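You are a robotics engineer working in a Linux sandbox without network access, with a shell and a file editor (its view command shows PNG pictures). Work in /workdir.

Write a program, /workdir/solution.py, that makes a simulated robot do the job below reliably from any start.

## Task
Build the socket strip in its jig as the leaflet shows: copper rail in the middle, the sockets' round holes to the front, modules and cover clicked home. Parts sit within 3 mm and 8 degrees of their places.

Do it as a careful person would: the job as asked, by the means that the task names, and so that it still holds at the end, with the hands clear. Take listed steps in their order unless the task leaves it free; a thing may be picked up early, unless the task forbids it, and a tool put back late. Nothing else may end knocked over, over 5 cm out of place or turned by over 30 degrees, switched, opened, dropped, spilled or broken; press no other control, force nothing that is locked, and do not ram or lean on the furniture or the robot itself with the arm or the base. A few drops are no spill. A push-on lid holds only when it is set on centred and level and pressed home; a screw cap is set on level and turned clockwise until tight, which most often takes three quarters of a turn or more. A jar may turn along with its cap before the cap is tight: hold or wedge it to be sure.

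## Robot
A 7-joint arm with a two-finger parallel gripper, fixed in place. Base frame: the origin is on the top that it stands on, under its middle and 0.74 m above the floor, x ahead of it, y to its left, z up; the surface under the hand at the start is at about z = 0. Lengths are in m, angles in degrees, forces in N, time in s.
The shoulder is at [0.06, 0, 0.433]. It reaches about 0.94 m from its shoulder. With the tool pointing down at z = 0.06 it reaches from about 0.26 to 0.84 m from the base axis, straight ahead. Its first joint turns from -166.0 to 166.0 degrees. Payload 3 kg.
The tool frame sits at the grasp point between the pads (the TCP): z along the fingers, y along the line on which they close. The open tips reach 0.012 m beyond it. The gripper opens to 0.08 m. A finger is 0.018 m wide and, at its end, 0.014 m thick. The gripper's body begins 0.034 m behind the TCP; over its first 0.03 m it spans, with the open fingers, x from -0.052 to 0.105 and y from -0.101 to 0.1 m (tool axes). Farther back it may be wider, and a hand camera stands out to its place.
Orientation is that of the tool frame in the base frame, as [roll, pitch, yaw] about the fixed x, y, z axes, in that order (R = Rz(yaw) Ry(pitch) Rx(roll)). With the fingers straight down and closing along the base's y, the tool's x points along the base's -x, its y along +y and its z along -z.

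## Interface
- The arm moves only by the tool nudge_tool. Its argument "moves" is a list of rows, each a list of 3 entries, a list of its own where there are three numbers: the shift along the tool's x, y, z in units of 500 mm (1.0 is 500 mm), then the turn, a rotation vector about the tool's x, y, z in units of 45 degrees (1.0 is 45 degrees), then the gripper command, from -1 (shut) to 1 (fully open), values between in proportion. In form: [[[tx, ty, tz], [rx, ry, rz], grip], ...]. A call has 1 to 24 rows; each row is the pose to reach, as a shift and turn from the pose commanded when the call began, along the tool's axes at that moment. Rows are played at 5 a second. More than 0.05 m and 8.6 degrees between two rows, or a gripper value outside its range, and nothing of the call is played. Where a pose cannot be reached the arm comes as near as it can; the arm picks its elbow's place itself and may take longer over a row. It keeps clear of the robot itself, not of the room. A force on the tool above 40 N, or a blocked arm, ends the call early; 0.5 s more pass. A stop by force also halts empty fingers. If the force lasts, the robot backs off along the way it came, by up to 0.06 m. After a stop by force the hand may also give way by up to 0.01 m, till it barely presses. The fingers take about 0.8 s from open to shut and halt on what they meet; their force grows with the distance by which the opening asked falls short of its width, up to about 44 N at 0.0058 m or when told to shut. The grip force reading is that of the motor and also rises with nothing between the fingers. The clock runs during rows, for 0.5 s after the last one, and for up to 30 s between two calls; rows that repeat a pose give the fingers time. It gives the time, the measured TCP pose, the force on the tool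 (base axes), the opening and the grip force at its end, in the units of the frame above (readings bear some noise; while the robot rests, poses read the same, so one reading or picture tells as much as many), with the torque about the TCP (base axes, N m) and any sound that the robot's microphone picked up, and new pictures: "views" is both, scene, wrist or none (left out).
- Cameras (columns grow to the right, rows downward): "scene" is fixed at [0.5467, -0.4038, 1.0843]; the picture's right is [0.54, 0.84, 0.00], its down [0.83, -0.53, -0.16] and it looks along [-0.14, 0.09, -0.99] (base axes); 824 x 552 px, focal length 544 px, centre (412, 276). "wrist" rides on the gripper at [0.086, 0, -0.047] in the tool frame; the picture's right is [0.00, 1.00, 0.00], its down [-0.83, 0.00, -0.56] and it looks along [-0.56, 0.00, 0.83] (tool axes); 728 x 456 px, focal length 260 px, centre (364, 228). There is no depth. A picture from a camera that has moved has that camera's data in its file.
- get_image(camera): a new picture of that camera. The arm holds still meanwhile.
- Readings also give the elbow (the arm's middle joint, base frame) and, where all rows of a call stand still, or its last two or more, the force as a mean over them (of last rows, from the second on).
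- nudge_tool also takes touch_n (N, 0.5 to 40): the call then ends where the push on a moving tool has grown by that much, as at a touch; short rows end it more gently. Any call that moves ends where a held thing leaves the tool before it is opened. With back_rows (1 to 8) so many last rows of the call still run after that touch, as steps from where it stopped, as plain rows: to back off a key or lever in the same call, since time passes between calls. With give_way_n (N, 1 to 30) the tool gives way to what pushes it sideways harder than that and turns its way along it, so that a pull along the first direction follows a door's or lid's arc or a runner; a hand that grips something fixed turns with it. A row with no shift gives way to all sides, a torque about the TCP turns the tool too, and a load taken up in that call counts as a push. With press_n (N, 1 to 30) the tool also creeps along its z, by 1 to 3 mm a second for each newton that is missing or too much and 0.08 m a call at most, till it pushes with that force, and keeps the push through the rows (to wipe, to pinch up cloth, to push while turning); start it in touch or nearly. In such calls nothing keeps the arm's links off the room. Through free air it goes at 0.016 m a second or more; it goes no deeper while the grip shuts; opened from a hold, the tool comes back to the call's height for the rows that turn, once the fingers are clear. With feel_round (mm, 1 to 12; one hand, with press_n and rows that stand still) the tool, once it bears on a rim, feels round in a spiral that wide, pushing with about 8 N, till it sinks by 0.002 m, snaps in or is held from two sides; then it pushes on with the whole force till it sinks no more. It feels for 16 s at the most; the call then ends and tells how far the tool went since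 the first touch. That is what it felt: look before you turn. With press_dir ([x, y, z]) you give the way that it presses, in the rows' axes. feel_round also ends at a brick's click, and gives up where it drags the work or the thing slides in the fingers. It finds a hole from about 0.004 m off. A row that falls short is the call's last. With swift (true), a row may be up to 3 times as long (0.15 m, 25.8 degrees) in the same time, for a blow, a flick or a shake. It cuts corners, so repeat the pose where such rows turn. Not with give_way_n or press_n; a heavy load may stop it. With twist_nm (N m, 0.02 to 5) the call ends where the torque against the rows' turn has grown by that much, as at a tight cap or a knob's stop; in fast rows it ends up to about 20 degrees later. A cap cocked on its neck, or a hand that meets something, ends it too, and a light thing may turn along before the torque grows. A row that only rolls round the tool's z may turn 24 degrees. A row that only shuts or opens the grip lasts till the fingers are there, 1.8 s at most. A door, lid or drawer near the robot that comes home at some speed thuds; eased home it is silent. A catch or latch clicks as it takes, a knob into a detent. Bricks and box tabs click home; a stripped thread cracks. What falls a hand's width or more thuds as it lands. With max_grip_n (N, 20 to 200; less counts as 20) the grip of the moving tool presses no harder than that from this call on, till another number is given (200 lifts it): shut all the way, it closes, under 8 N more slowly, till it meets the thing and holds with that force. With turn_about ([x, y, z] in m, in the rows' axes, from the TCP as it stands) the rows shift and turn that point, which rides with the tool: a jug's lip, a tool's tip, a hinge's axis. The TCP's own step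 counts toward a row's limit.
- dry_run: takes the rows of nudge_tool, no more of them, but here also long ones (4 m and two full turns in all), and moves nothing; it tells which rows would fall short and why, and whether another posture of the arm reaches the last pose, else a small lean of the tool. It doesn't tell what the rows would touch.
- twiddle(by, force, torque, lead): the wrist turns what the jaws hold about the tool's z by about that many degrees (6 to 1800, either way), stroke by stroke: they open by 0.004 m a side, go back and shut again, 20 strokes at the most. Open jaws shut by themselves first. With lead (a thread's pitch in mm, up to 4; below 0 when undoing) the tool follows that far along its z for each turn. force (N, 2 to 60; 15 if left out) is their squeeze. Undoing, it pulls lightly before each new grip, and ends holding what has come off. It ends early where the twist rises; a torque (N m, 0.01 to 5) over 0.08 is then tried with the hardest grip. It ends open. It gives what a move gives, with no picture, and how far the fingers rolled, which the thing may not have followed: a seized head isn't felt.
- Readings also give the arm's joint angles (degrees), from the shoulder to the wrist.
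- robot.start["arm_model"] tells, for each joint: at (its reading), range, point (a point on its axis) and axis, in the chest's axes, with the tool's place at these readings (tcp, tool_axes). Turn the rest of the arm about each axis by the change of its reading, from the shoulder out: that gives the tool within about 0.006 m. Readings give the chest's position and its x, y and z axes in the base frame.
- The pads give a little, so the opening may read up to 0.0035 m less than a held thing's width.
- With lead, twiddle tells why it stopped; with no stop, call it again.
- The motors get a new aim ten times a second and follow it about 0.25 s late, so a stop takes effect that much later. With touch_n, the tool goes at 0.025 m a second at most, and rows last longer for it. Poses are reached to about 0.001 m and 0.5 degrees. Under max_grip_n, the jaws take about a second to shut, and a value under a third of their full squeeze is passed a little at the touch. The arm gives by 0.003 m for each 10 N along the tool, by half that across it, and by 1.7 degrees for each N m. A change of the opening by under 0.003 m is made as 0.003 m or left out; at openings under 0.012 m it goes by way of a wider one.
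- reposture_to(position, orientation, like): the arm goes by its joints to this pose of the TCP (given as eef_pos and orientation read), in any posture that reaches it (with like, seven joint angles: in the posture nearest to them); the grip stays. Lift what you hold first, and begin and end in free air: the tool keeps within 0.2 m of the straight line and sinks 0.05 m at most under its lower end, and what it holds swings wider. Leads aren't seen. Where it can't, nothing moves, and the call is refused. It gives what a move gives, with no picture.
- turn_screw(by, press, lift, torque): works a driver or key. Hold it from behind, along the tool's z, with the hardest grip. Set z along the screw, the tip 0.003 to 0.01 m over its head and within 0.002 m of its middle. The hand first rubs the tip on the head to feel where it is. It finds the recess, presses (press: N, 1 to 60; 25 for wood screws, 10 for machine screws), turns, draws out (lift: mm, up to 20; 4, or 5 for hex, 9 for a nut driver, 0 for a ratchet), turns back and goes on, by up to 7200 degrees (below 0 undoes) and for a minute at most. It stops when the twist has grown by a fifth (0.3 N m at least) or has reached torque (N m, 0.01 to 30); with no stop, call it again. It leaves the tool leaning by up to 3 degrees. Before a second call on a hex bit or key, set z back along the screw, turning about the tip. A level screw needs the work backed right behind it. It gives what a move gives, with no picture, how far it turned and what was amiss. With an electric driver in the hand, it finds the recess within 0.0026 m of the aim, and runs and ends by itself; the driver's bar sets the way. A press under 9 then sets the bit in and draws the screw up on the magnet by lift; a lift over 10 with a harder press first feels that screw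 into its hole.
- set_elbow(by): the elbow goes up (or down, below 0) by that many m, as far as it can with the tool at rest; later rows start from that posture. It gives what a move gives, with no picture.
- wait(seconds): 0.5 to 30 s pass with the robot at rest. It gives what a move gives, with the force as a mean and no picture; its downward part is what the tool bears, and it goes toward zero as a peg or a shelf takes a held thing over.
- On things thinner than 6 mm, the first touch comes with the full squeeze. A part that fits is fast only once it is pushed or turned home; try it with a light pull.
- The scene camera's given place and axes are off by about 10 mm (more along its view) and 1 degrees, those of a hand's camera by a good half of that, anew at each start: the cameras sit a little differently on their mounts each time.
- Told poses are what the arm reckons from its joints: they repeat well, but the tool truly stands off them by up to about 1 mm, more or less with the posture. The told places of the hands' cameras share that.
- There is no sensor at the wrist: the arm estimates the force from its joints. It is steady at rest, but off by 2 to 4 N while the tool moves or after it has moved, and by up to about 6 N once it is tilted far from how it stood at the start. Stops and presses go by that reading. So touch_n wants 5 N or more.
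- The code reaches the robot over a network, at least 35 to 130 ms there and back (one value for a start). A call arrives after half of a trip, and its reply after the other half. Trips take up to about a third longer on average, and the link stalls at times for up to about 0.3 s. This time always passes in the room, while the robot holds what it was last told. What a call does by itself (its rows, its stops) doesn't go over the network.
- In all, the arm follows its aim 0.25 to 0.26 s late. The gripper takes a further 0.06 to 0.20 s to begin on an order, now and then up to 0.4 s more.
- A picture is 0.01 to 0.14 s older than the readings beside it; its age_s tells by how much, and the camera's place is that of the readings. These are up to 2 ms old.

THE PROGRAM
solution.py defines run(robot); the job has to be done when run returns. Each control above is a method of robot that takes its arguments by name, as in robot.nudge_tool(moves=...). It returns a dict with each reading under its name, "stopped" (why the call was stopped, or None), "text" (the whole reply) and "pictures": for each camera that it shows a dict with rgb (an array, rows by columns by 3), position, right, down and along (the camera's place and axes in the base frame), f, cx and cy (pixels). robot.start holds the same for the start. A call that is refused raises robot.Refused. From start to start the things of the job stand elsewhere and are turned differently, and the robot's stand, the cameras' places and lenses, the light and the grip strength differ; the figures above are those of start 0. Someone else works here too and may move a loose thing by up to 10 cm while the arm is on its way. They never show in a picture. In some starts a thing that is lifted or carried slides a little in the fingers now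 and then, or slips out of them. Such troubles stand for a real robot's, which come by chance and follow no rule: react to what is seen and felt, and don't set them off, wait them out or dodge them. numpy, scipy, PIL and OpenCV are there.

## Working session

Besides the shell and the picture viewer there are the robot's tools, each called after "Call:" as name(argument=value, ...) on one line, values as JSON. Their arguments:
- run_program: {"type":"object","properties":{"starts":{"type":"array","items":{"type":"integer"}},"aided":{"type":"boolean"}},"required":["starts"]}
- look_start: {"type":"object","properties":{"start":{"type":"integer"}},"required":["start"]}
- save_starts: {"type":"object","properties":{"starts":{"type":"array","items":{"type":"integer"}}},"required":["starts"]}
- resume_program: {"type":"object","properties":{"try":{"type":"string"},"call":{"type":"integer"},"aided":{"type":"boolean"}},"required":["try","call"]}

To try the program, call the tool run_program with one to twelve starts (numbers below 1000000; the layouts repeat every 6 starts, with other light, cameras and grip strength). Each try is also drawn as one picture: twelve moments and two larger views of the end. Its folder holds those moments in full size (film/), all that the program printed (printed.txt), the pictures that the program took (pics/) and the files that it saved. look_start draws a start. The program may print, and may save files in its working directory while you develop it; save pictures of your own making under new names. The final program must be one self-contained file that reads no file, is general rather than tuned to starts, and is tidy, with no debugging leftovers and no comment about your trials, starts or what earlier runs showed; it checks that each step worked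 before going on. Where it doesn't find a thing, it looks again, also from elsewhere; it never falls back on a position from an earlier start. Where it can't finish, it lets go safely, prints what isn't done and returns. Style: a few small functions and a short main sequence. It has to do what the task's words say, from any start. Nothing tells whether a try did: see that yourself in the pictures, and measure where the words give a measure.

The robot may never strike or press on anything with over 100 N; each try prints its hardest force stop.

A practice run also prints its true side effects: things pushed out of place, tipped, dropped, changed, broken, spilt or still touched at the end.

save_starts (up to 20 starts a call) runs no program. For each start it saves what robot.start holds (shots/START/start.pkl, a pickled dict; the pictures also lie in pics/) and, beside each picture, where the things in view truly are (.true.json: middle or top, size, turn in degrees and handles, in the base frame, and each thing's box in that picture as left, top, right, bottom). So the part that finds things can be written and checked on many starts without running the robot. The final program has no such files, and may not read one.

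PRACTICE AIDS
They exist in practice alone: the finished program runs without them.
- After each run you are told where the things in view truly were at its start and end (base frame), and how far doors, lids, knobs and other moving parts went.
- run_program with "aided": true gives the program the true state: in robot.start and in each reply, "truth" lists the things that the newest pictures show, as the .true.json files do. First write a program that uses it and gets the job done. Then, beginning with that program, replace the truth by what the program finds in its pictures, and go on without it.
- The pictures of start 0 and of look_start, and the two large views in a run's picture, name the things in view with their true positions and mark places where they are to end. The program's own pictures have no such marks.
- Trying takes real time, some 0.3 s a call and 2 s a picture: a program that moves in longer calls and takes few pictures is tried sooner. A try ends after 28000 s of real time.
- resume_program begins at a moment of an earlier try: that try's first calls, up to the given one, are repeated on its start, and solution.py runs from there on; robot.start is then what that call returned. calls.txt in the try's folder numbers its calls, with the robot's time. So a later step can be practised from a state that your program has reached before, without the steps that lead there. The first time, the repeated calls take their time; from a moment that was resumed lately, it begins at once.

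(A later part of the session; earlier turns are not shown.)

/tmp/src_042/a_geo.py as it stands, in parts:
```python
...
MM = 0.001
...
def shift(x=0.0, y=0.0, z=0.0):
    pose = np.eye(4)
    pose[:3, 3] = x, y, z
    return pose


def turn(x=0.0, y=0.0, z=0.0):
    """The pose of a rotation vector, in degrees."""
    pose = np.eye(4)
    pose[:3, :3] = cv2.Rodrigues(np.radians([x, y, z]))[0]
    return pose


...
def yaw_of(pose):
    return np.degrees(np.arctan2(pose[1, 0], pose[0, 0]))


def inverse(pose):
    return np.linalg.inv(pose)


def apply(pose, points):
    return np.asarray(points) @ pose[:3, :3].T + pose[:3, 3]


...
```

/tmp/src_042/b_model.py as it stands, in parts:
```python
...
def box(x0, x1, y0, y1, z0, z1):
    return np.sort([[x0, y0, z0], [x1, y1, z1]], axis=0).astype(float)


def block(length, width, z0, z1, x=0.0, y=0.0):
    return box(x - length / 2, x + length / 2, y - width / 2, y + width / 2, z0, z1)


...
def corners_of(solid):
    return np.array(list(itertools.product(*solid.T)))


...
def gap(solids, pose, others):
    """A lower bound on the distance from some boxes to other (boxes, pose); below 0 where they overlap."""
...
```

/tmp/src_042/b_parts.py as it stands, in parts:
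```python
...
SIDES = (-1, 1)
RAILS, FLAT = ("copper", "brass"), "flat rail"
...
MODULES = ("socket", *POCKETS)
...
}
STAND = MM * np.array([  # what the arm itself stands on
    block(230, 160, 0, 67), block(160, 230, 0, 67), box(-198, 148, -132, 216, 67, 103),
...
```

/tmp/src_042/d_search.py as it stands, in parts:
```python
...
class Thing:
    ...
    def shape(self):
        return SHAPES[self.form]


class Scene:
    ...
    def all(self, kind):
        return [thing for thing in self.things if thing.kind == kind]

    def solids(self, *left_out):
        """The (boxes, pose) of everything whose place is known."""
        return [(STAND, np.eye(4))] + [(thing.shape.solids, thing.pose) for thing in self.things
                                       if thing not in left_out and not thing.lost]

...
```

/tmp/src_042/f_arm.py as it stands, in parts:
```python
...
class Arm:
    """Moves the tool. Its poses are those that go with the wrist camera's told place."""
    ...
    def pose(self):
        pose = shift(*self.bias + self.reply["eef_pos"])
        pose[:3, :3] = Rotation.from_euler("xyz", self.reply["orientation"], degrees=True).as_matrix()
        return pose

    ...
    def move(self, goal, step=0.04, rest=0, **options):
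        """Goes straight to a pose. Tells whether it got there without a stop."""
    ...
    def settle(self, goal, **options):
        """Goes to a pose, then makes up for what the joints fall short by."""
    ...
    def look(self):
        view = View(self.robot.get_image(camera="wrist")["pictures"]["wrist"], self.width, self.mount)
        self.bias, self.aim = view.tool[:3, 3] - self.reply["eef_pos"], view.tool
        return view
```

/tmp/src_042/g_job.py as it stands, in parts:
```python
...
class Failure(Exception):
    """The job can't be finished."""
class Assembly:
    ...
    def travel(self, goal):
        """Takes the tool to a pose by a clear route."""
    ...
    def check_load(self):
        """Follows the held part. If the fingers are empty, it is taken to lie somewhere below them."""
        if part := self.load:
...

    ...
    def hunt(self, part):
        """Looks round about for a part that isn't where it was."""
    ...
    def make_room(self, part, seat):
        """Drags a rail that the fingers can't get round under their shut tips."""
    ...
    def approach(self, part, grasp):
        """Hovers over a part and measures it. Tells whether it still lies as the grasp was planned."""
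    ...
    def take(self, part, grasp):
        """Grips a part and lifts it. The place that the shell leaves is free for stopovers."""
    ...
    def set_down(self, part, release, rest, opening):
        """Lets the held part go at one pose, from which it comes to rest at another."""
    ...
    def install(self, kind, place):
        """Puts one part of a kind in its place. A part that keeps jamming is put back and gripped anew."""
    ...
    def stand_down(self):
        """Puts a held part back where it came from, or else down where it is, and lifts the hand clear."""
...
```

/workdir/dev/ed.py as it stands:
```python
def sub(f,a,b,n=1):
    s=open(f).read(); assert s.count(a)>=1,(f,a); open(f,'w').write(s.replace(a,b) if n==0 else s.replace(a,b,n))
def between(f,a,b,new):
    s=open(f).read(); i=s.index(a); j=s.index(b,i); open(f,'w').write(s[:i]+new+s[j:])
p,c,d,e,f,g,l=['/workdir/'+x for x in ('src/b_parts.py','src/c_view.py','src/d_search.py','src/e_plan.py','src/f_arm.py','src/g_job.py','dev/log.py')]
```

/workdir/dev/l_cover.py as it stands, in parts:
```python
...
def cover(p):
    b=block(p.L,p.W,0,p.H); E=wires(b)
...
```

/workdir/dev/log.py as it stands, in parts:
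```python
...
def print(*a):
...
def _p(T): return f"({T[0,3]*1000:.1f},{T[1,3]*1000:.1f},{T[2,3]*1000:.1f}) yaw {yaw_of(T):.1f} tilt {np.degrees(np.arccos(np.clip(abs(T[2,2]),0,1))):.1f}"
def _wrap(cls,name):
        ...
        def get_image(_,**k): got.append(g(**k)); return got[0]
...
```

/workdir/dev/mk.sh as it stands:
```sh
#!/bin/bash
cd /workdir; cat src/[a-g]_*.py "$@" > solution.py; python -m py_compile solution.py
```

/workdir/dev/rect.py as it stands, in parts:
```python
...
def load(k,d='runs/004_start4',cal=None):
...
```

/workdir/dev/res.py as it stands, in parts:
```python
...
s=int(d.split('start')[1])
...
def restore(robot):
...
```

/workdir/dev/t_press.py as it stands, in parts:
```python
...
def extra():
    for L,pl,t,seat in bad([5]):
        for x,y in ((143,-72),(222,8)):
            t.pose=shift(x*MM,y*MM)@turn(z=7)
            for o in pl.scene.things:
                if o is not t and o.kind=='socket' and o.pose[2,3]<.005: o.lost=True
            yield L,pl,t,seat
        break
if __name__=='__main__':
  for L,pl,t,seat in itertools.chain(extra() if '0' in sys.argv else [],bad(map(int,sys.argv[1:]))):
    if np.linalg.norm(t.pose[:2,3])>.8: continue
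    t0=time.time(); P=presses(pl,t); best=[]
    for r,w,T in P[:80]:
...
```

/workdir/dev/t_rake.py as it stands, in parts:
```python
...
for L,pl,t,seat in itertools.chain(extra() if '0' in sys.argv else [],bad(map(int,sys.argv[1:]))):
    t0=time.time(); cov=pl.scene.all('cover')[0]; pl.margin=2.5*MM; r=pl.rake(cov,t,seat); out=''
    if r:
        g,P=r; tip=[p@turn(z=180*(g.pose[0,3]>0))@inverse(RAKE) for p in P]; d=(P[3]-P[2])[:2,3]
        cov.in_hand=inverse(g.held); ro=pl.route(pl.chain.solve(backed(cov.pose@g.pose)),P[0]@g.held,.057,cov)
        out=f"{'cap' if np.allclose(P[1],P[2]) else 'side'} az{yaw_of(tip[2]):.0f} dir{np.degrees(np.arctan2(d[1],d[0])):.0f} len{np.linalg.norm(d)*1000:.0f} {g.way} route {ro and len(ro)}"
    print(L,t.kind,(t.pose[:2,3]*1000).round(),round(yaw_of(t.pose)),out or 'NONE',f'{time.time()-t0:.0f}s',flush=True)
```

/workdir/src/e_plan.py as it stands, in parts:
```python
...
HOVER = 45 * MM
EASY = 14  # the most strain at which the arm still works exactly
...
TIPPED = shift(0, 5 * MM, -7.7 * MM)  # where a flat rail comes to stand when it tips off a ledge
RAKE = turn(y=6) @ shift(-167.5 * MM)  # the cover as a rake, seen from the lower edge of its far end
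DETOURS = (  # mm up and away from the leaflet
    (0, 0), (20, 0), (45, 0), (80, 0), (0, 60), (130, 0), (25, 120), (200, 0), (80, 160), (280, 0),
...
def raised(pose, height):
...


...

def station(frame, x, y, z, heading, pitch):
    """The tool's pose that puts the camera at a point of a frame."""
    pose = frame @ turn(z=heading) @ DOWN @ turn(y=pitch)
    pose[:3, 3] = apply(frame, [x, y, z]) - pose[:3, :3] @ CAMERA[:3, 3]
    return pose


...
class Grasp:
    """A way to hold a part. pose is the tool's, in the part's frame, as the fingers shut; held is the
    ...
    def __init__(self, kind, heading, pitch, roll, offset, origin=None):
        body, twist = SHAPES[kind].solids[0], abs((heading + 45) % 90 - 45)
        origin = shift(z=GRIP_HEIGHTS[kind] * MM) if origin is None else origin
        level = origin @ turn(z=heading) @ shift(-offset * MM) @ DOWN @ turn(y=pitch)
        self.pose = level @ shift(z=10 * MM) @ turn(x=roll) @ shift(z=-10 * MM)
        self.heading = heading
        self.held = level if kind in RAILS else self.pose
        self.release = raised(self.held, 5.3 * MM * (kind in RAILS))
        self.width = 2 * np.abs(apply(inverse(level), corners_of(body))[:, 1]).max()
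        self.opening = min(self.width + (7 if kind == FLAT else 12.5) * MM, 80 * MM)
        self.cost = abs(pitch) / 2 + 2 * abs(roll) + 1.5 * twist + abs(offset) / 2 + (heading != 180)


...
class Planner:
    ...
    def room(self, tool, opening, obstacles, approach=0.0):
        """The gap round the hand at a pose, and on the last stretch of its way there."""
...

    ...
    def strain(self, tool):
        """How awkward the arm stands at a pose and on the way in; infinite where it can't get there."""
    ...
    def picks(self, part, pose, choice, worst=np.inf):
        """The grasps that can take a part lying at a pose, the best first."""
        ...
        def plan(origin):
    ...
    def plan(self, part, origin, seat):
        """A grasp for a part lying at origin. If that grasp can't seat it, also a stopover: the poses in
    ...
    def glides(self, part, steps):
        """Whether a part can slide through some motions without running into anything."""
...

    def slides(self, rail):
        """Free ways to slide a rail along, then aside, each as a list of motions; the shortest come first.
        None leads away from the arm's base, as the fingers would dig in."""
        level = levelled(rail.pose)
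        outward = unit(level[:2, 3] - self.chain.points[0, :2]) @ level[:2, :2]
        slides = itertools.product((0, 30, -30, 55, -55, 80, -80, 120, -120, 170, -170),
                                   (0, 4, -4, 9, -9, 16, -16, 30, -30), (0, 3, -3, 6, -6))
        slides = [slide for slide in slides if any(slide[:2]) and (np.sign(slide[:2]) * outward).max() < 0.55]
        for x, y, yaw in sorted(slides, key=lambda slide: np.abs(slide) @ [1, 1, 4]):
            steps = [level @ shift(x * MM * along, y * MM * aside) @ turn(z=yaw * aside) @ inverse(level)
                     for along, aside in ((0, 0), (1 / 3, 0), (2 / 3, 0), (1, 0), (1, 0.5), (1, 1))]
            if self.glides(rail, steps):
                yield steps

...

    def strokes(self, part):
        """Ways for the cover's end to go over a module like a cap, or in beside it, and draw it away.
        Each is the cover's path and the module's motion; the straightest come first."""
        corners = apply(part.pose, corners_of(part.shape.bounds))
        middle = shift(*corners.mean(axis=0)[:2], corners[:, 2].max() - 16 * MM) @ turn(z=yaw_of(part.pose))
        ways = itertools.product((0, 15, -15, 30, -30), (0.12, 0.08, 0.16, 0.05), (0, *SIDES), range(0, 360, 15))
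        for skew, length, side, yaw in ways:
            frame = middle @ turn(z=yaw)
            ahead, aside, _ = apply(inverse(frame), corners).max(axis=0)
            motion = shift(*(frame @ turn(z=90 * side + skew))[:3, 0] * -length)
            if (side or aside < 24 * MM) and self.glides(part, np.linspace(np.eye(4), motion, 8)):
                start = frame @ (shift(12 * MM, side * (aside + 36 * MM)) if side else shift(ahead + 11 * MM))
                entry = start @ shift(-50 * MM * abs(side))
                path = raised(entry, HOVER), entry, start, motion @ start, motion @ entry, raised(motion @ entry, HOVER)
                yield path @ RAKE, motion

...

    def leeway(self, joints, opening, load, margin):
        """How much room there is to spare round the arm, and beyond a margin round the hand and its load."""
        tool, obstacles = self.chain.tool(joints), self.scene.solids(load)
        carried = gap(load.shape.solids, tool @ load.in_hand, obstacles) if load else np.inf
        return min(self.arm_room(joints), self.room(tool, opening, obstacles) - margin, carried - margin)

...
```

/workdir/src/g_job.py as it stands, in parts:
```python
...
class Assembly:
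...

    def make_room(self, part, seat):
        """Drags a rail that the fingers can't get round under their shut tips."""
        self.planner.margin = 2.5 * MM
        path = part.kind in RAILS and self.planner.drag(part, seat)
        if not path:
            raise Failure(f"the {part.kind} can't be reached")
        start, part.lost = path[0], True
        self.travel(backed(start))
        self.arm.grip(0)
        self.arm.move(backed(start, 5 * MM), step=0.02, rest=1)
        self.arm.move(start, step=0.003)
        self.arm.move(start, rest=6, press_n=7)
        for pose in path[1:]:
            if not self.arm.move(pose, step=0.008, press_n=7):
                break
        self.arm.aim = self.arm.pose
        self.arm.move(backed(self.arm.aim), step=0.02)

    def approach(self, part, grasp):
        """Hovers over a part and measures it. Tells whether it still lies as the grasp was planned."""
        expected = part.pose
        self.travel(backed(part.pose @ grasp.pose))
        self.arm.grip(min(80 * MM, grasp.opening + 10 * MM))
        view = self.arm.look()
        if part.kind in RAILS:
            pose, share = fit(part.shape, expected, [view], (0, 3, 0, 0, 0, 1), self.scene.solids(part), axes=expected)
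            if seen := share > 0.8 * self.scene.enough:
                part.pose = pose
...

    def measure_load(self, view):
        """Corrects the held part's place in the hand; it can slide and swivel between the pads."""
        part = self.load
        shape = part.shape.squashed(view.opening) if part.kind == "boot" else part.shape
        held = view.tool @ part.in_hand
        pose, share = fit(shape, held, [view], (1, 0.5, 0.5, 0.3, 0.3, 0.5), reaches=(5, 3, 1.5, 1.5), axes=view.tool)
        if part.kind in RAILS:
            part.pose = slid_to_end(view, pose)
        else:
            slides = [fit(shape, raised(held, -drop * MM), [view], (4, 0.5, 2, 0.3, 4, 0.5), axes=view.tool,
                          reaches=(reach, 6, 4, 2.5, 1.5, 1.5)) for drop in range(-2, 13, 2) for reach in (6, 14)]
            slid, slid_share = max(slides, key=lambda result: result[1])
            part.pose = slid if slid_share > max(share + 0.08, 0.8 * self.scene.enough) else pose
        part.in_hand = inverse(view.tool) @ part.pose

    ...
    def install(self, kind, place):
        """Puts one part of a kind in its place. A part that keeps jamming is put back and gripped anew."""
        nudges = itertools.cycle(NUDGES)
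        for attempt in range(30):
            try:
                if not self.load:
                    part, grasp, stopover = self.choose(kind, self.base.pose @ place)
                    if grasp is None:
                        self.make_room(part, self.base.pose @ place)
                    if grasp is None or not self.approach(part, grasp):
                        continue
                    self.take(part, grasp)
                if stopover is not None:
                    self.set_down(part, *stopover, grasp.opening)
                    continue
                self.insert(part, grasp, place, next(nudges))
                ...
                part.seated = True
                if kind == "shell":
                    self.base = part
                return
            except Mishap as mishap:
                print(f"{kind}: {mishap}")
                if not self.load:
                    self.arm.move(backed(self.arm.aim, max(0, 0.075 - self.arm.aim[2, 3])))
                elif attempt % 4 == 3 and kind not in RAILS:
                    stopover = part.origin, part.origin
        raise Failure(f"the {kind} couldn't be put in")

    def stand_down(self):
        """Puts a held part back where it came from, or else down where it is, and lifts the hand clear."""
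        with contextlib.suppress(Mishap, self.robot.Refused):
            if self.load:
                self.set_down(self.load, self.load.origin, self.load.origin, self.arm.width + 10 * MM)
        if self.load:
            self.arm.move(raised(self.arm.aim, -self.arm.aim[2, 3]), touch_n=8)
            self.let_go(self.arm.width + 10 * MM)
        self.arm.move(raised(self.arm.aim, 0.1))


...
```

View /tmp/a.png

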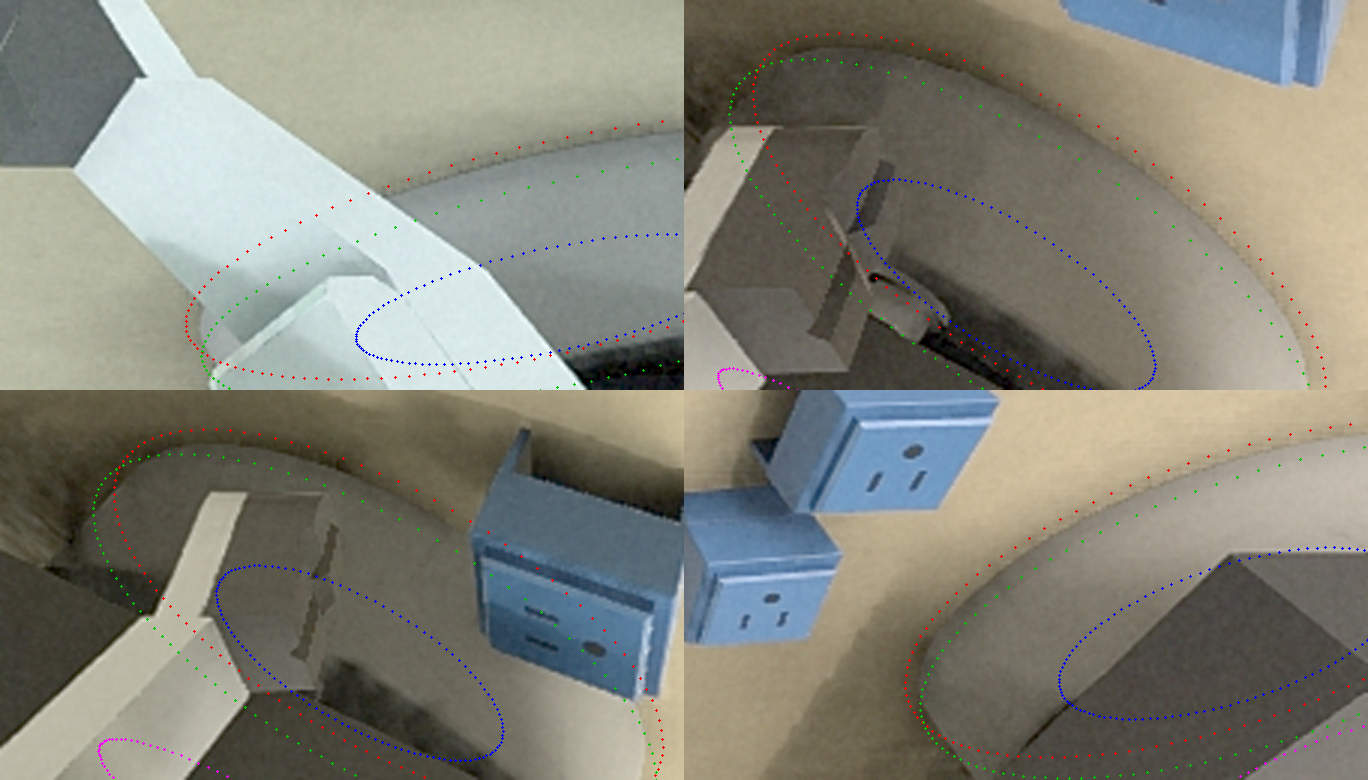

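```bash
cd /workdir; python - <<'EOF'
exec(open('dev/ed.py').read())
between(p,'STAND = MM','GRIP_HEIGHTS','''STAND = MM * np.array([  # what the arm itself stands on: a round foot, a plate, and the arm's base
    *[block(220 * np.cos(angle), 220 * np.sin(angle + np.pi / 12), 0, 67) for angle in np.arange(6) * np.pi / 12],
    box(-198, 148, -132, 216, 67, 103), box(-55, 102, -112, 0, 103, 150), box(-45, 102, -95, 0, 150, 215),
    box(-15, 132, -72, 72, 103, 520),
])
''')
between(e,'    def strokes','    def leeway(self','''    def strokes(self, cover, part):
        """Free ways for the cover's end to go over a module like a cap, or in beside it, and draw it away.
        Each is the cover's path and the module's motion; the straightest come first."""
        corners, others = apply(part.pose, corners_of(part.shape.bounds)), self.scene.solids(cover, part)
        middle = shift(*corners.mean(axis=0)[:2], corners[:, 2].max() - 16 * MM) @ turn(z=yaw_of(part.pose))
        ways = itertools.product((0, 15, -15, 30, -30), (0.12, 0.08, 0.16, 0.05), (0, *SIDES), range(0, 360, 10))
        for skew, length, side, yaw in ways:
            frame = middle @ turn(z=yaw)
            ahead, aside, _ = apply(inverse(frame), corners).max(axis=0)
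            motion = shift(*(frame @ turn(z=90 * side + skew))[:3, 0] * -length)
            start = frame @ (shift(12 * MM, side * (aside + 35 * MM)) if side else shift(ahead + 11 * MM))
            entry = start @ shift(-60 * MM * abs(side))
            path = [raised(entry, HOVER), entry, start, motion @ start, motion @ entry, raised(motion @ entry, HOVER)]
            if ((side or aside < 24 * MM) and self.glides(part, np.linspace(np.eye(4), motion, 8))
                    and all(gap(cover.shape.solids, pose @ RAKE, others) > 4 * MM for pose in along(path))):
                yield path @ RAKE, motion

    def rake(self, cover, part, seat):
        """A grasp for the cover, and the poses in which it draws a module out of a tight place; or None."""
        def fits(tool_path):
            return (all(self.room(pose, 60 * MM, self.scene.solids(cover)) > 5 * MM for pose in along(tool_path))
                    and all(self.strain(pose) < EASY for pose in tool_path[1:-1]))

        ways = itertools.product((0, 180), (0, 15), [0], (120, -120))
        grasps = list(self.picks(cover, cover.pose, [Grasp("cover", *way) for way in ways]))
        for path, motion in self.strokes(cover, part):
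            options = ((grasp, path @ turn(z=180 * (grasp.pose[0, 3] > 0))) for grasp in grasps)
            option = next(((grasp, path) for grasp, path in options if fits(path @ grasp.held)), None)
            if option and self.plan(part, motion @ part.pose, seat):
                return option
        return None

''')
sub(e,'def station(','''def along(path):
    """Poses all along a path of straight moves that don't turn."""
    return np.linspace(path[:-1], path[1:], 5).reshape(-1, 4, 4)


def station(''')
sub(e,'''            steps = [level @ shift(x * MM * along, y * MM * aside) @ turn(z=yaw * aside) @ inverse(level)
                     for along, aside in''','''            steps = [level @ shift(x * MM * ahead, y * MM * aside) @ turn(z=yaw * aside) @ inverse(level)
                     for ahead, aside in''')
sub('dev/t_rake.py',"    t0=time.time(); cov","    if np.linalg.norm(t.pose[:2,3])>.8: continue\n    t0=time.time(); cov")
EOF
grep -n "along" src/*.py | cut -c1-140; (timeout 560 python dev/t_rake.py 0 1 2 3 > /tmp/o1.txt &  timeout 560 python dev/t_rake.py 4 5 > /tmp/o2.txt; wait); cat /tmp/o1.txt /tmp/o2.txt
```

```text
src/b_model.py:46:    """Boxes that fill space and hide things, and points along the edges that a camera sees.
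src/b_parts.py:7:BAYS = (-35.5, 10.5, 56.5, 102.5)  # the sockets' places along the shell
src/b_parts.py:8:CLIPS = (-93.4, -69, -23, 23, 69, 93.4)  # the clips' places along a rail
src/b_parts.py:9:POCKETS = {  # place along the shell, length and width
src/c_view.py:10:    """A pose changed along and about its own axes (mm and degrees)."""
src/c_view.py:30:        axes = np.transpose([picture[axis] for axis in ("right", "down", "along")])
src/c_view.py:62:        along = unit(self.project(points + tangents * 1e-4) - pixels)
src/c_view.py:63:        normals = along[:, ::-1] * [1, -1]
src/c_view.py:66:        profile = sum(cv2.remap(self.colour, np.float32(line + along[:, None] * side), None, cv2.INTER_CUBIC,
src/d_search.py:41:    along = (view.project(points + tangents * MM) - pixels) @ [1, -1j]
src/d_search.py:43:    return (field[rows, columns] * np.exp(2j * np.angle(along))).real.mean(axis=1)
src/d_search.py:58:    """A held rail's pose, slid along it to where its colour ends against the grey shell."""
src/e_plan.py:30:def along(path):
src/e_plan.py:31:    """Poses all along a path of straight moves that don't turn."""
src/e_plan.py:257:        """Free ways to slide a rail along, then aside, each as a list of motions; the shortest come first.
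src/e_plan.py:298:                    and all(gap(cover.shape.solids, pose @ RAKE, others) > 4 * MM for pose in along(path))):
src/e_plan.py:304:            return (all(self.room(pose, 60 * MM, self.scene.solids(cover)) > 5 * MM for pose in along(tool_path))
src/f_arm.py:39:        along, about = change[:3, 3], turn_of(change)
src/f_arm.py:40:        count = min(22, 1 + int(max(np.linalg.norm(along) / step, np.linalg.norm(about) / 8)))
src/f_arm.py:43:        rows = [[list(along * share / 0.5), list(about * share / 45), grip] for share in shares]
src/g_job.py:64:        middle = camera["position"] - np.multiply(camera["along"], camera["position"][2] / camera["along"][2])
5 socket [143. -72.] 7 side az107 dir-133 len120 (180, 0, 0, -120) route 2 12s
5 socket [222.   8.] 7 cap az97 dir-83 len120 (0, 15, 0, 120) route 3 7s
1 switch [ 139. -130.] 115 side az-165 dir-60 len120 (0, 15, 0, 120) route 2 12s
1 boot [ 103. -128.] 116 side az166 dir-104 len120 (180, 0, 0, 120) route 2 2s
1 boot [ 140. -131.] 127 side az167 dir-103 len120 (180, 0, 0, 120) route 2 2s
1 boot [  81. -142.] 116 side az86 dir-4 len80 (180, 0, 0, -120) route 2 10s
2 socket [169. -76.] 26 NONE 9s
2 socket [192. -97.] 21 cap az111 dir-69 len80 (180, 0, 0, -120) route 3 6s
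2 socket [173. -63.] 1 NONE 23s
3 socket [211.  26.] 7 cap az-83 dir97 len120 (0, 15, 0, 120) route 6 11s
3 socket [218.  36.] 16 cap az106 dir-74 len120 (0, 15, 0, 120) route 2 16s
3 socket [209.  37.] 6 cap az-84 dir96 len120 (0, 15, 0, 120) route 6 11s
3 socket [254.  62.] 5 cap az-85 dir95 len120 (0, 0, 0, 120) route 5 19s
3 socket [218.  17.] 6 cap az-84 dir96 len120 (0, 15, 0, 120) route 6 11s
3 socket [312.  44.] 14 side az-76 dir29 len120 (0, 0, 0, 120) route 5 73s
3 socket [182.  12.] 7 NONE 44s
3 socket [220.  44.] 10 cap az100 dir-80 len120 (0, 15, 0, 120) route 2 17s
3 socket [161. -51.] 10 side az120 dir-135 len160 (180, 0, 0, -120) route 2 12s
4 socket [ 117. -115.] 0 NONE 35s
4 socket [163.  37.] 35 NONE 34s
4 surge [694.  11.] -25 NONE 90s
5 socket [ 130. -129.] -7 side az103 dir-167 len120 (180, 0, 0, -120) route 2 3s
5 socket [164. -95.] 8 NONE 18s
5 socket [157. -81.] 6 NONE 10s
5 socket [164. -50.] 1 NONE 9s
5 socket [176. -90.] 13 NONE 23s
5 socket [ 139. -114.] 11 side az101 dir11 len50 (180, 0, 0, -120) route 1 5s
5 socket [255.  17.] 4 side az-86 dir19 len120 (0, 15, 0, 120) route None 87s
5 socket [159.  15.] 9 NONE 23s
5 socket [210.  17.] 13 cap az103 dir-77 len120 (0, 15, 0, 120) route 3 7s
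5 socket [ 143. -114.] -3 side az107 dir-163 len120 (180, 0, 0, -120) route 2 3s
5 socket [219.  23.] 2 cap az-88 dir92 len120 (0, 15, 0, 120) route None 24s
5 socket [224.  -3.] 17 side az107 dir47 len50 (0, 15, 0, 120) route 3 48s
5 socket [228.  19.] 12 cap az-78 dir102 len120 (0, 15, 0, 120) route None 23s
```

```bash
cd /workdir; python - <<'EOF'
exec(open('dev/ed.py').read())
sub(e,'def along(path):','def waypoints(path):'); sub(e,'in along(path)','in waypoints(path)'); sub(e,'in along(tool_path)','in waypoints(tool_path)')
sub(e,'''        ways = itertools.product((0, 15, -15, 30, -30), (0.12, 0.08, 0.16, 0.05), (0, *SIDES), range(0, 360, 10))
''','''        jig = apply(inverse(middle), self.scene.all("jig")[0].pose[:3, 3])
        yaws = [yaw for yaw in range(0, 360, 10) if turn(z=yaw)[:3, 0] @ jig < 0]
        ways = itertools.product((0, 15, -15, 30, -30), (0.12, 0.08, 0.16, 0.05), (0, *SIDES), yaws)
''')
sub('dev/t_rake.py',"    t0=time.time(); cov","""    for o in pl.scene.things:
        if o is not t and o.kind=='socket' and o.pose[2,3]<.005: o.lost=True
    if pl.plan(t,t.pose,seat): print(L,(t.pose[:2,3]*1000).round(),'has plan'); continue
    t0=time.time(); cov""")
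EOF
(timeout 570 python dev/t_rake.py 2 3 4 > /tmp/o1.txt &  timeout 570 python dev/t_rake.py 5 > /tmp/o2.txt; wait); cat /tmp/o1.txt /tmp/o2.txt
```

```text
2 socket [169. -76.] 26 side az96 dir-144 len120 (180, 0, 0, -120) route 2 13s
2 [192. -97.] has plan
2 socket [173. -63.] 1 NONE 17s
3 socket [211.  26.] 7 cap az97 dir-83 len120 (0, 15, 0, 120) route 2 14s
3 socket [218.  36.] 16 cap az106 dir-74 len120 (0, 15, 0, 120) route 2 15s
3 socket [209.  37.] 6 NONE 49s
3 socket [254.  62.] 5 side az-145 dir-40 len50 (0, 15, 0, 120) route None 28s
3 socket [218.  17.] 6 cap az96 dir-84 len120 (0, 15, 0, 120) route 2 16s
3 socket [312.  44.] 14 NONE 6s
3 socket [182.  12.] 7 NONE 37s
3 socket [220.  44.] 10 cap az100 dir-80 len120 (0, 15, 0, 120) route 2 16s
3 socket [161. -51.] 10 side az120 dir-135 len160 (180, 0, 0, -120) route 2 10s
4 socket [ 117. -115.] 0 side az110 dir-160 len120 (180, 0, 0, -120) route 1 3s
4 socket [163.  37.] 35 NONE 30s
4 surge [694.  11.] -25 NONE 9s
5 socket [ 130. -129.] -7 side az103 dir-167 len120 (180, 0, 0, -120) route 2 3s
5 [164. -95.] has plan
5 socket [157. -81.] 6 side az116 dir26 len80 (180, 0, 0, -120) route 2 5s
5 socket [164. -50.] 1 NONE 15s
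5 [176. -90.] has plan
5 socket [ 139. -114.] 11 side az101 dir-169 len120 (180, 0, 0, -120) route 2 3s
5 socket [255.  17.] 4 NONE 7s
5 socket [159.  15.] 9 NONE 7s
5 socket [210.  17.] 13 cap az103 dir-77 len120 (0, 15, 0, 120) route 3 7s
5 socket [ 143. -114.] -3 side az107 dir-163 len120 (180, 0, 0, -120) route 2 3s
5 socket [219.  23.] 2 NONE 20s
5 socket [224.  -3.] 17 side az107 dir47 len50 (0, 15, 0, 120) route 3 18s
5 socket [228.  19.] 12 side az102 dir42 len50 (0, 15, 0, 120) route 3 20s
```

```bash
cd /workdir; python - <<'EOF'
exec(open('dev/ed.py').read())
between(g,'    def make_room','        start, part.lost = path[0], True','''    def make_room(self, part, seat):
        """Brings a part that the fingers can't get round to where they can."""
        self.planner.margin, cover = 2.5 * MM, self.scene.all("cover")[0]
        if part.kind in RAILS and (path := self.planner.drag(part, seat)):
            self.drag(part, path)
        elif part.kind in MODULES and cover.lost:
            self.hunt(cover)
        elif part.kind in MODULES and (plan := self.planner.rake(cover, part, seat)):
            self.rake(cover, part, *plan)
        else:
            raise Failure(f"the {part.kind} can't be reached")

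    def rake(self, cover, part, grasp, path):
        """Draws a module into the open with the cover's end."""
        if self.approach(cover, grasp):
            self.take(cover, grasp)
            self.travel(path[0] @ grasp.held)
            self.measure_load(self.arm.look())
            self.arm.settle(path[0] @ inverse(cover.in_hand))
            part.pose, part.lost = shift(*(path[-1] - path[0])[:3, 3]) @ part.pose, True
            for step in np.diff(path[:, :3, 3], axis=0):
                self.arm.move(shift(*step) @ self.arm.aim, step=0.005, touch_n=12)
                self.check_load()

    def drag(self, part, path):
        """Drags a rail under the shut fingertips."""
''')
sub(g,'''    def measure_load(self''','''    def put_back(self):
        self.set_down(self.load, self.load.origin, self.load.origin, self.arm.width + 12 * MM)

    def measure_load(self''')
sub(g,'''            try:
                if not self.load:
''','''            try:
                if self.load and self.load.kind != kind:
                    self.put_back()
                if not self.load:
''')
sub(g,"                self.set_down(self.load, self.load.origin, self.load.origin, self.arm.width + 10 * MM)","                self.put_back()")
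sub(g,"elif attempt % 4 == 3 and kind not in RAILS:\n                    stopover = part.origin, part.origin","elif attempt % 4 == 3 and kind not in RAILS:\n                    stopover = part.origin, part.origin")
open(l,'a').write('''@_wrap(Planner,'rake')
def _(old,s,*a):
    t0=time.time(); r=old(s,*a); print('  rake',r and (r[0].way,[_p(x) for x in r[1][1:4]]),f'{time.time()-t0:.0f}s'); return r
''')
EOF
cat > /tmp/body.py <<'EOF'

_mv=Arm.move
def _m(s,goal,*a,**k):
    r=_mv(s,goal,*a,**k)
    if sys._getframe(1).f_code.co_name=='rake':
        aim,bias=s.aim,s.bias; s.look(); s.robot.get_image(camera='scene'); s.aim,s.bias=aim,bias
    return r
Arm.move=_m
def run(robot):
    job=restore(robot); job.arm.opening=.012; job.arm.look()
    try: job.install('socket',shift(.1025,0,.004))
    except Failure as e: print('Stopped',e)
    job.stand_down()
EOF
python dev/res.py 042_start71 39 /tmp/body.py; grep -n "look v3[4-9]\|look v4\|plan socket\|Stopped" runs/040_start59/log.txt | tail
```

```text
try 042_start71 call 249
230:  plan socket (9.4,-209.5,-0.0) yaw -37.8 tilt 0.0 (90, 25, 0, 10) via (237.0,-372.4,0.0) yaw 7.9 tilt 0.0 2.5 9s
246:  plan socket (237.0,-372.4,0.0) yaw 7.9 tilt 0.0 (180, 0, 0, 0)  2.5 0s
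274:  plan socket (208.1,-127.3,0.0) yaw 2.3 tilt 0.0 (90, 55, 0, 0) via (237.0,-372.4,0.0) yaw 7.9 tilt 0.0 2.5 6s
291:  plan socket (237.0,-372.4,0.0) yaw 7.9 tilt 0.0 (180, 0, 0, 0)  2.5 0s
304:  look v34 bias [-0.7 -0.9  0.3]
319:  look v35 bias [-0.5 -1.1  0.5]
323:  plan socket (223.9,-58.7,0.0) yaw 8.0 tilt 0.0 (0, 0, 20, 0) via (237.0,-372.4,0.0) yaw 7.9 tilt 0.0 2.5 7s
332:  look v36 bias [-0.9 -0.8  0.4]
334:  plan socket (221.6,8.0,0.0) yaw 15.7 tilt 0.0 None  1.2 8s
335:Stopped, as the socket can't be reached. Not put in: socket, charger, surge, switch, breaker, boot, cover.
```

Call:
resume_program(try="042_start71", call=249, aided=true)

```text
start 71: the program ran to its end; ended at 659 s after 98 calls; force stops 0; side effects: none; picture: runs/043_start71/film.png
truly, at the start (base frame, m): bottom shell middle [0.247, -0.371, 0.007], turned 8.0 degrees; brass rail middle [0.4, -0.13, 0.013], turned 0.0 degrees; copper rail middle [0.4, -0.1, 0.013], turned 0.0 degrees; brass rail middle [0.4, -0.16, 0.013], turned 0.0 degrees; cord boot middle [0.704, -0.178, 0.014], turned 43.0 degrees; socket module middle [0.147, -0.232, 0.018], turned 31.0 degrees; socket module middle [0.01, -0.209, 0.018], turned -38.0 degrees; socket module middle [0.225, -0.058, 0.018], turned 7.0 degrees; socket module middle [0.209, -0.126, 0.018], turned 2.0 degrees; switch module middle [0.654, -0.3, 0.019], turned 3.0 degrees; breaker module middle [0.701, -0.245, 0.02], turned 8.0 degrees; charger module middle [0.619, -0.114, 0.018], turned 13.0 degrees; surge module middle [0.623, -0.198, 0.018], turned -3.0 degrees; strip cover middle [0.633, -0.378, 0.016], turned 5.0 degrees
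truly, at the end (base frame, m): bottom shell middle [0.409, -0.25, 0.015], turned 0.0 degrees; brass rail middle [0.434, -0.266, 0.019], turned 0.0 degrees; copper rail middle [0.434, -0.251, 0.019], turned 0.0 degrees; brass rail middle [0.434, -0.235, 0.019], turned 0.0 degrees; cord boot middle [0.704, -0.178, 0.014], turned 43.0 degrees; socket module middle [0.365, -0.25, 0.03], turned 0.0 degrees; socket module middle [0.411, -0.25, 0.03], turned 0.0 degrees; socket module middle [0.103, -0.097, 0.018], turned -18.0 degrees; socket module middle [0.457, -0.25, 0.03], turned 0.0 degrees; switch module middle [0.654, -0.3, 0.019], turned 3.0 degrees; breaker module middle [0.701, -0.245, 0.02], turned 8.0 degrees; charger module middle [0.619, -0.114, 0.018], turned 13.0 degrees; surge module middle [0.623, -0.198, 0.018], turned -3.0 degrees; strip cover middle [0.633, -0.38, 0.016], turned 4.0 degrees; leaflet middle [0.477, 0.042, 0.133], turned 1.0 degrees
Stopped the socket is lost
```

```bash
cd /workdir; grep -v "^    swing" runs/043_start71/log.txt | sed 's/ bias.*//' | cut -c1-170 | grep -v "move \(take\|grip\|let_go\|settle\)" | head -70; ls runs/043_start71/pics | head -50 | tr '\n' ' '
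```

```text
  look v1
  TRUTH socket module [0.143, -0.072, 0.018] 7.0 tilt 0 [0.0, 0.036]
== socket real 553s
    move _m [ 0.4 -0.5 -0.2 -0.  -0.1 -0.1] t383 F[0.6, -0.5, -3.8] w12.2 g0.0
  look v2
  TRUTH socket module [0.143, -0.072, 0.018] 7.0 tilt 0 [0.0, 0.036]
  look v3
  TRUTH socket module [0.143, -0.072, 0.018] 7.0 tilt 0 [0.0, 0.036]
  look v4
  TRUTH socket module [0.143, -0.072, 0.018] 7.0 tilt 0 [0.0, 0.036]
  recover socket [0.59] (142.1,-72.8,0.3) yaw 7.1 tilt 0.5 14s
  hunted socket (142.1,-72.8,0.3) yaw 7.1 tilt 0.5 False [0.45, 0.49, 0.45]
  plan socket (142.1,-72.8,0.3) yaw 7.1 tilt 0.5 None  1.2 35s
  rake ((180, 0, 0, -120), ['(263.1,-259.9,37.6) yaw 107.1 tilt 6.0', '(245.5,-202.5,37.6) yaw 107.1 tilt 6.0', '(163.8,-290.5,37.6) yaw 107.1 tilt 6.0']) 8s
    move _m [ 0.1 -0.1 -0.2 -0.  -0.1  0.2] t423 F[0.6, -0.6, 0.1] w79.9 g0.0
  look v5
  find cover [(0.84, 0.84)] (632.4,-378.2,-0.0) yaw 4.7 tilt 0.0 [ 0.2  0.1 -0.  -0.   0.  -0.1] 1s
    move _m [ 0.   0.2 -0.2  0.1 -0.3  0.2] t426 F[-0.9, 1.6, -2.0] w69.8 g0.1
    move _m [-0.4  0.2  0.   0.  -0.3  0.2] t428 F[-0.5, 0.3, -1.1] w69.8 g0.0
    move _m [-0.3  0.3 -0.2  0.  -0.2  0.1] t430 F[1.1, 0.6, -1.6] w58.0 g37.5
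    move _m [ 0.5 -0.3 -0.1  0.  -0.1  0.2] t431 F[0.5, 0.6, -2.9] w57.6 g37.9
  look v6
  load [-1.5  0.4 -7.2 -0.   3.4  0.2] 0.31 [(0.67, [-1.5, 0.4, -7.2, -0.0, 3.4, 0.2])]
    move _m [ 0.5  0.1  0.2 -0.1  0.2 -0.1] t437 F[-0.2, -0.6, -4.1] w57.6 g37.7
    move _m [ 0.5  0.3  0.1 -0.1  0.2 -0.1] t440 F[-0.2, -0.2, -2.9] w57.6 g37.9
  look v7
    move _m [ 0.7  0.1  0.3 -0.1  0.2 -0.1] t444 F[-0.3, -0.7, 0.0] w57.6 g38.0
  look v8
    move _m [ 1.1  0.3  0.5 -0.1  0.2 -0.1] t449 F[1.1, -0.6, -1.4] w57.6 g37.7
  look v9
  TRUTH socket module [0.079, -0.113, 0.018] -36.0 tilt 0 [0.0, 0.036]
    move _m [ 1.   0.2  0.3 -0.1  0.2 -0.1] t453 F[0.2, 1.4, -1.4] w57.6 g38.3
  look v10
    move _m [ 1.   0.1  0.1 -0.1  0.2 -0.1] t456 F[0.5, -0.1, -3.2] w57.6 g37.5
  look v11
  TRUTH socket module [0.079, -0.113, 0.018] -36.0 tilt 0 [0.0, 0.036]
    move _m [-0.9 -0.6 -0.4 -0.1 -0.3  0. ] t462 F[-0.5, -0.2, -0.1] w57.6 g37.9
    move _m [-0.1 -0.7 -1.1 -0.1 -0.2  0. ] t464 F[0.4, 0.0, -0.3] w57.6 g38.4 stopped=stopped in row 3: the force on the tool changed by as much as was asked; the comman
    move _m [-0.3  0.1 -0.1 -0.  -0.1 -0. ] t465 F[0.6, 0.2, 0.1] w69.8 g0.1
    move _m [-0.1  0.4  0.6 -0.  -0.1 -0. ] t466 F[0.6, -0.3, 0.1] w69.8 g0.0
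    move _m [ 0.2  1.1  0.3  0.1 -0.2 -0.1] t468 F[-0.5, -0.9, -1.7] w11.5 g0.0
  look v12
  TRUTH socket module [0.079, -0.113, 0.018] -36.0 tilt 0 [0.0, 0.036]
  look v13
  TRUTH socket module [0.079, -0.113, 0.018] -36.0 tilt 0 [0.0, 0.036]
  look v14
  TRUTH socket module [0.079, -0.113, 0.018] -36.0 tilt 0 [0.0, 0.036]
  NORECOVER socket [0.0] (60.5,-160.7,0.3) yaw 7.1 tilt 0.5 11s
  look v15
  TRUTH socket module [0.079, -0.113, 0.018] -36.0 tilt 0 [0.0, 0.036]
  recover socket [0.55] (63.3,-131.0,23.5) yaw 165.0 tilt 89.2 13s
  hunted socket (63.3,-131.0,23.5) yaw 165.0 tilt 89.2 False [0.57, 0.55, 0.57]
  plan socket (63.3,-131.0,23.5) yaw 165.0 tilt 89.2 None  1.2 57s
  rake ((180, 0, 0, -120), ['(107.7,-337.3,47.6) yaw 115.0 tilt 6.0', '(82.3,-282.9,47.6) yaw 115.0 tilt 6.0', '(201.9,-293.3,47.6) yaw 115.0 tilt 6.0']) 9s
    move _m [ 0.2  0.4 -0.2 -0.  -0.1  0.1] t521 F[0.6, -0.5, -1.7] w79.9 g0.1
  look v16
  find cover [(0.84, 0.84)] (632.1,-378.5,-0.0) yaw 4.7 tilt 0.0 [-0.4 -0.3 -0.  -0.   0.  -0. ] 1s
    move _m [ 0.3 -0.2 -0.4 -0.1 -0.2 -0.2] t524 F[1.6, -0.3, -0.6] w69.8 g0.0
    move _m [ 0.1 -0.2 -0.7 -0.1 -0.3 -0.1] t526 F[1.0, -0.8, -0.5] w69.8 g0.1
    move _m [ 0.  -0.3 -0.8 -0.1 -0.3 -0.2] t528 F[0.0, -0.7, 0.2] w57.6 g38.3
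    move _m [ 0.3  0.1 -0.3 -0.1 -0.1 -0.1] t529 F[2.1, -0.6, -3.5] w57.6 g38.5
  look v17
  load [ 0.5  0.1 -0.6 -0.1 -0.1  0.1] 0.59 [(0.61, [0.4, 0.2, -1.2, -0.1, 0.3, 0.1])]
    move _m [-0.2 -0.3 -0.4  0.   0.   0.1] t535 F[0.1, 0.6, -2.3] w57.6 g37.7
    move _m [ 0.2 -0.7 -0.5  0.   0.   0.1] t537 F[0.1, -0.3, -2.3] w57.6 g37.7
  look v18
  TRUTH socket module [0.079, -0.113, 0.018] -36.0 tilt 0 [0.0, 0.036]
    move _m [-0.2 -0.9 -0.7  0.  -0.1  0.1] t541 F[0.1, -0.4, -2.3] w57.6 g37.5
  look v19
  TRUTH socket module [0.079, -0.113, 0.018] -36.0 tilt 0 [0.0, 0.036]
285_wrist.json 285_wrist.png 286_wrist.json 286_wrist.png 289_wrist.json 289_wrist.png 291_wrist.json 291_wrist.png 293_wrist.json 293_wrist.png 297_wrist.json 297_wrist.png 304_wrist.json 304_wrist.png 307_wrist.json 307_wrist.png 308_scene.json 308_scene.png 310_wrist.json 310_wrist.png 311_scene.json 311_scene.png 313_wrist.json 313_wrist.png 314_scene.json 314_scene.png 316_wrist.json 316_wrist.png 317_scene.json 317_scene.png 319_wrist.json 319_wrist.png 320_scene.json 320_scene.png 329_wrist.json 329_wrist.png 331_wrist.json 331_wrist.png 333_wrist.json 333_wrist.png 336_wrist.json 336_wrist.png 340_wrist.json 340_wrist.png 346_wrist.json 346_wrist.png 349_wrist.json 349_wrist.png 350_scene.json 350_scene.png 
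```

```bash
cd /workdir; python - <<'EOF'
exec(open('dev/ed.py').read())
between(e,'    def strokes','    def rake(self','''    def strokes(self, cover, part):
        """Free ways for the cover's end to go over a module like a cap, or in beside it, and draw it away.
        Each is the cover's path and the module's motion. The cover slopes down from the jig's side."""
        corners, others = apply(part.pose, corners_of(part.shape.bounds)), self.scene.solids(cover, part)
        middle = shift(*corners.mean(axis=0)[:2], corners[:, 2].max() - 15 * MM) @ turn(z=yaw_of(part.pose))
        jig = apply(inverse(middle), self.scene.all("jig")[0].pose[:3, 3])
        frames = [middle @ turn(z=yaw) for yaw in range(0, 360, 10) if turn(z=yaw)[:3, 0] @ jig < 0]
        ways = itertools.product((0, 10, -10), (0.16, 0.12, 0.08), (0, *SIDES), (30, 15), (5, 9), frames)
        for skew, length, side, overlap, slope, frame in ways:
            ahead, aside, _ = apply(inverse(frame), corners).max(axis=0)
            motion = shift(*(frame @ turn(z=90 * side + skew))[:3, 0] * -length)
            tip = frame @ (shift(overlap * MM, side * (aside + 35 * MM)) if side else shift(ahead + 11 * MM))
            entry = tip @ shift(-60 * MM * abs(side))
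            path = [raised(entry, HOVER), entry, tip, motion @ tip, motion @ entry, raised(motion @ entry, HOVER)]
            path = path @ turn(y=slope) @ shift(cover.shape.bounds[0, 0])
            if ((side or aside < 24 * MM) and self.glides(part, np.linspace(np.eye(4), motion, 8))
                    and all(gap(cover.shape.solids, pose, others) > 4 * MM for pose in waypoints(path))):
                yield path, motion

''')
sub(e,'RAKE = turn(y=6) @ shift(-167.5 * MM)  # the cover as a rake, seen from the lower edge of its far end\n','')
sub('dev/t_rake.py',"@inverse(RAKE)","")
sub('dev/t_rake.py',"len{np.linalg.norm(d)*1000:.0f}","len{np.linalg.norm(d)*1000:.0f} slope{np.degrees(np.arccos(P[2][2,2])):.0f}")
EOF
(timeout 570 python dev/t_rake.py 0 2 3 4 > /tmp/o1.txt &  timeout 570 python dev/t_rake.py 5 1 > /tmp/o2.txt; wait); cat /tmp/o1.txt /tmp/o2.txt
```

```text
5 socket [143. -72.] 7 side az137 dir-133 len160 slope9 (180, 0, 0, -120) route 2 5s
5 socket [222.   8.] 7 cap az97 dir-83 len160 slope5 (0, 15, 0, 120) route 3 8s
2 socket [169. -76.] 26 NONE 16s
2 [192. -97.] has plan
2 socket [173. -63.] 1 NONE 10s
3 socket [211.  26.] 7 cap az97 dir-83 len160 slope5 (0, 15, 0, 120) route 2 16s
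3 socket [218.  36.] 16 cap az106 dir-74 len160 slope5 (0, 15, 0, 120) route 2 17s
3 socket [209.  37.] 6 side az126 dir36 len80 slope9 (0, 15, 0, 120) route 2 18s
3 socket [254.  62.] 5 cap az95 dir-85 len160 slope5 (0, 15, 0, 120) route 3 19s
3 socket [218.  17.] 6 cap az96 dir-84 len120 slope5 (0, 15, 0, 120) route 2 16s
3 socket [312.  44.] 14 NONE 9s
3 socket [182.  12.] 7 side az147 dir57 len80 slope9 (180, 0, 0, -120) route 2 7s
3 socket [220.  44.] 10 cap az100 dir-80 len160 slope5 (0, 15, 0, 120) route 2 15s
3 socket [161. -51.] 10 side az150 dir-120 len160 slope9 (180, 0, 0, -120) route 2 7s
4 socket [ 117. -115.] 0 side az120 dir-150 len160 slope5 (180, 0, 0, -120) route 1 3s
4 socket [163.  37.] 35 NONE 26s
4 surge [694.  11.] -25 NONE 15s
5 socket [ 130. -129.] -7 side az103 dir-167 len160 slope5 (180, 0, 0, -120) route 2 3s
5 [164. -95.] has plan
5 socket [157. -81.] 6 side az136 dir-134 len160 slope9 (180, 0, 0, -120) route 2 5s
5 socket [164. -50.] 1 NONE 18s
5 [176. -90.] has plan
5 socket [ 139. -114.] 11 side az111 dir-159 len160 slope5 (180, 0, 0, -120) route 2 3s
5 socket [255.  17.] 4 NONE 12s
5 socket [159.  15.] 9 NONE 11s
5 socket [210.  17.] 13 cap az103 dir-77 len160 slope5 (0, 15, 0, 120) route 3 8s
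5 socket [ 143. -114.] -3 side az117 dir-153 len160 slope5 (180, 0, 0, -120) route 2 3s
5 socket [219.  23.] 2 cap az92 dir-88 len160 slope5 (0, 15, 0, 120) route 3 8s
5 socket [224.  -3.] 17 NONE 12s
5 socket [228.  19.] 12 NONE 12s
1 switch [ 139. -130.] 115 side az125 dir-155 len160 slope9 (180, 0, 0, -120) route 1 13s
1 boot [ 103. -128.] 116 side az166 dir-104 len120 slope5 (180, 0, 0, 120) route 2 10s
1 boot [ 140. -131.] 127 side az157 dir67 len160 slope5 (180, 0, 0, 120) route 2 4s
1 boot [  81. -142.] 116 side az86 dir-4 len120 slope9 (180, 0, 0, -120) route 2 12s
```

```bash
cd /workdir; python dev/res.py 042_start71 39 /tmp/body.py
```

```text
try 042_start71 call 249
```

Call:
resume_program(try="042_start71", call=249, aided=true)

```text
start 71: the program ran to its end; ended at 557 s after 90 calls; force stops 0; side effects: none; picture: runs/044_start71/film.png
truly, at the start (base frame, m): bottom shell middle [0.247, -0.371, 0.007], turned 8.0 degrees; brass rail middle [0.4, -0.13, 0.013], turned 0.0 degrees; copper rail middle [0.4, -0.1, 0.013], turned 0.0 degrees; brass rail middle [0.4, -0.16, 0.013], turned 0.0 degrees; cord boot middle [0.704, -0.178, 0.014], turned 43.0 degrees; socket module middle [0.147, -0.232, 0.018], turned 31.0 degrees; socket module middle [0.01, -0.209, 0.018], turned -38.0 degrees; socket module middle [0.225, -0.058, 0.018], turned 7.0 degrees; socket module middle [0.209, -0.126, 0.018], turned 2.0 degrees; switch module middle [0.654, -0.3, 0.019], turned 3.0 degrees; breaker module middle [0.701, -0.245, 0.02], turned 8.0 degrees; charger module middle [0.619, -0.114, 0.018], turned 13.0 degrees; surge module middle [0.623, -0.198, 0.018], turned -3.0 degrees; strip cover middle [0.633, -0.378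, 0.016], turned 5.0 degrees
truly, at the end (base frame, m): bottom shell middle [0.409, -0.25, 0.015], turned 0.0 degrees; cord boot middle [0.704, -0.178, 0.014], turned 43.0 degrees; socket module middle [0.365, -0.25, 0.03], turned 0.0 degrees; socket module middle [0.412, -0.25, 0.03], turned 0.0 degrees; socket module middle [0.504, -0.25, 0.03], turned 0.0 degrees; socket module middle [0.458, -0.25, 0.03], turned 0.0 degrees; switch module middle [0.654, -0.3, 0.019], turned 3.0 degrees; breaker module middle [0.701, -0.245, 0.02], turned 8.0 degrees; charger module middle [0.619, -0.114, 0.018], turned 13.0 degrees; surge module middle [0.623, -0.198, 0.018], turned -3.0 degrees; strip cover middle [0.632, -0.38, 0.016], turned 5.0 degrees; leaflet middle [0.477, 0.042, 0.133], turned 1.0 degrees
```

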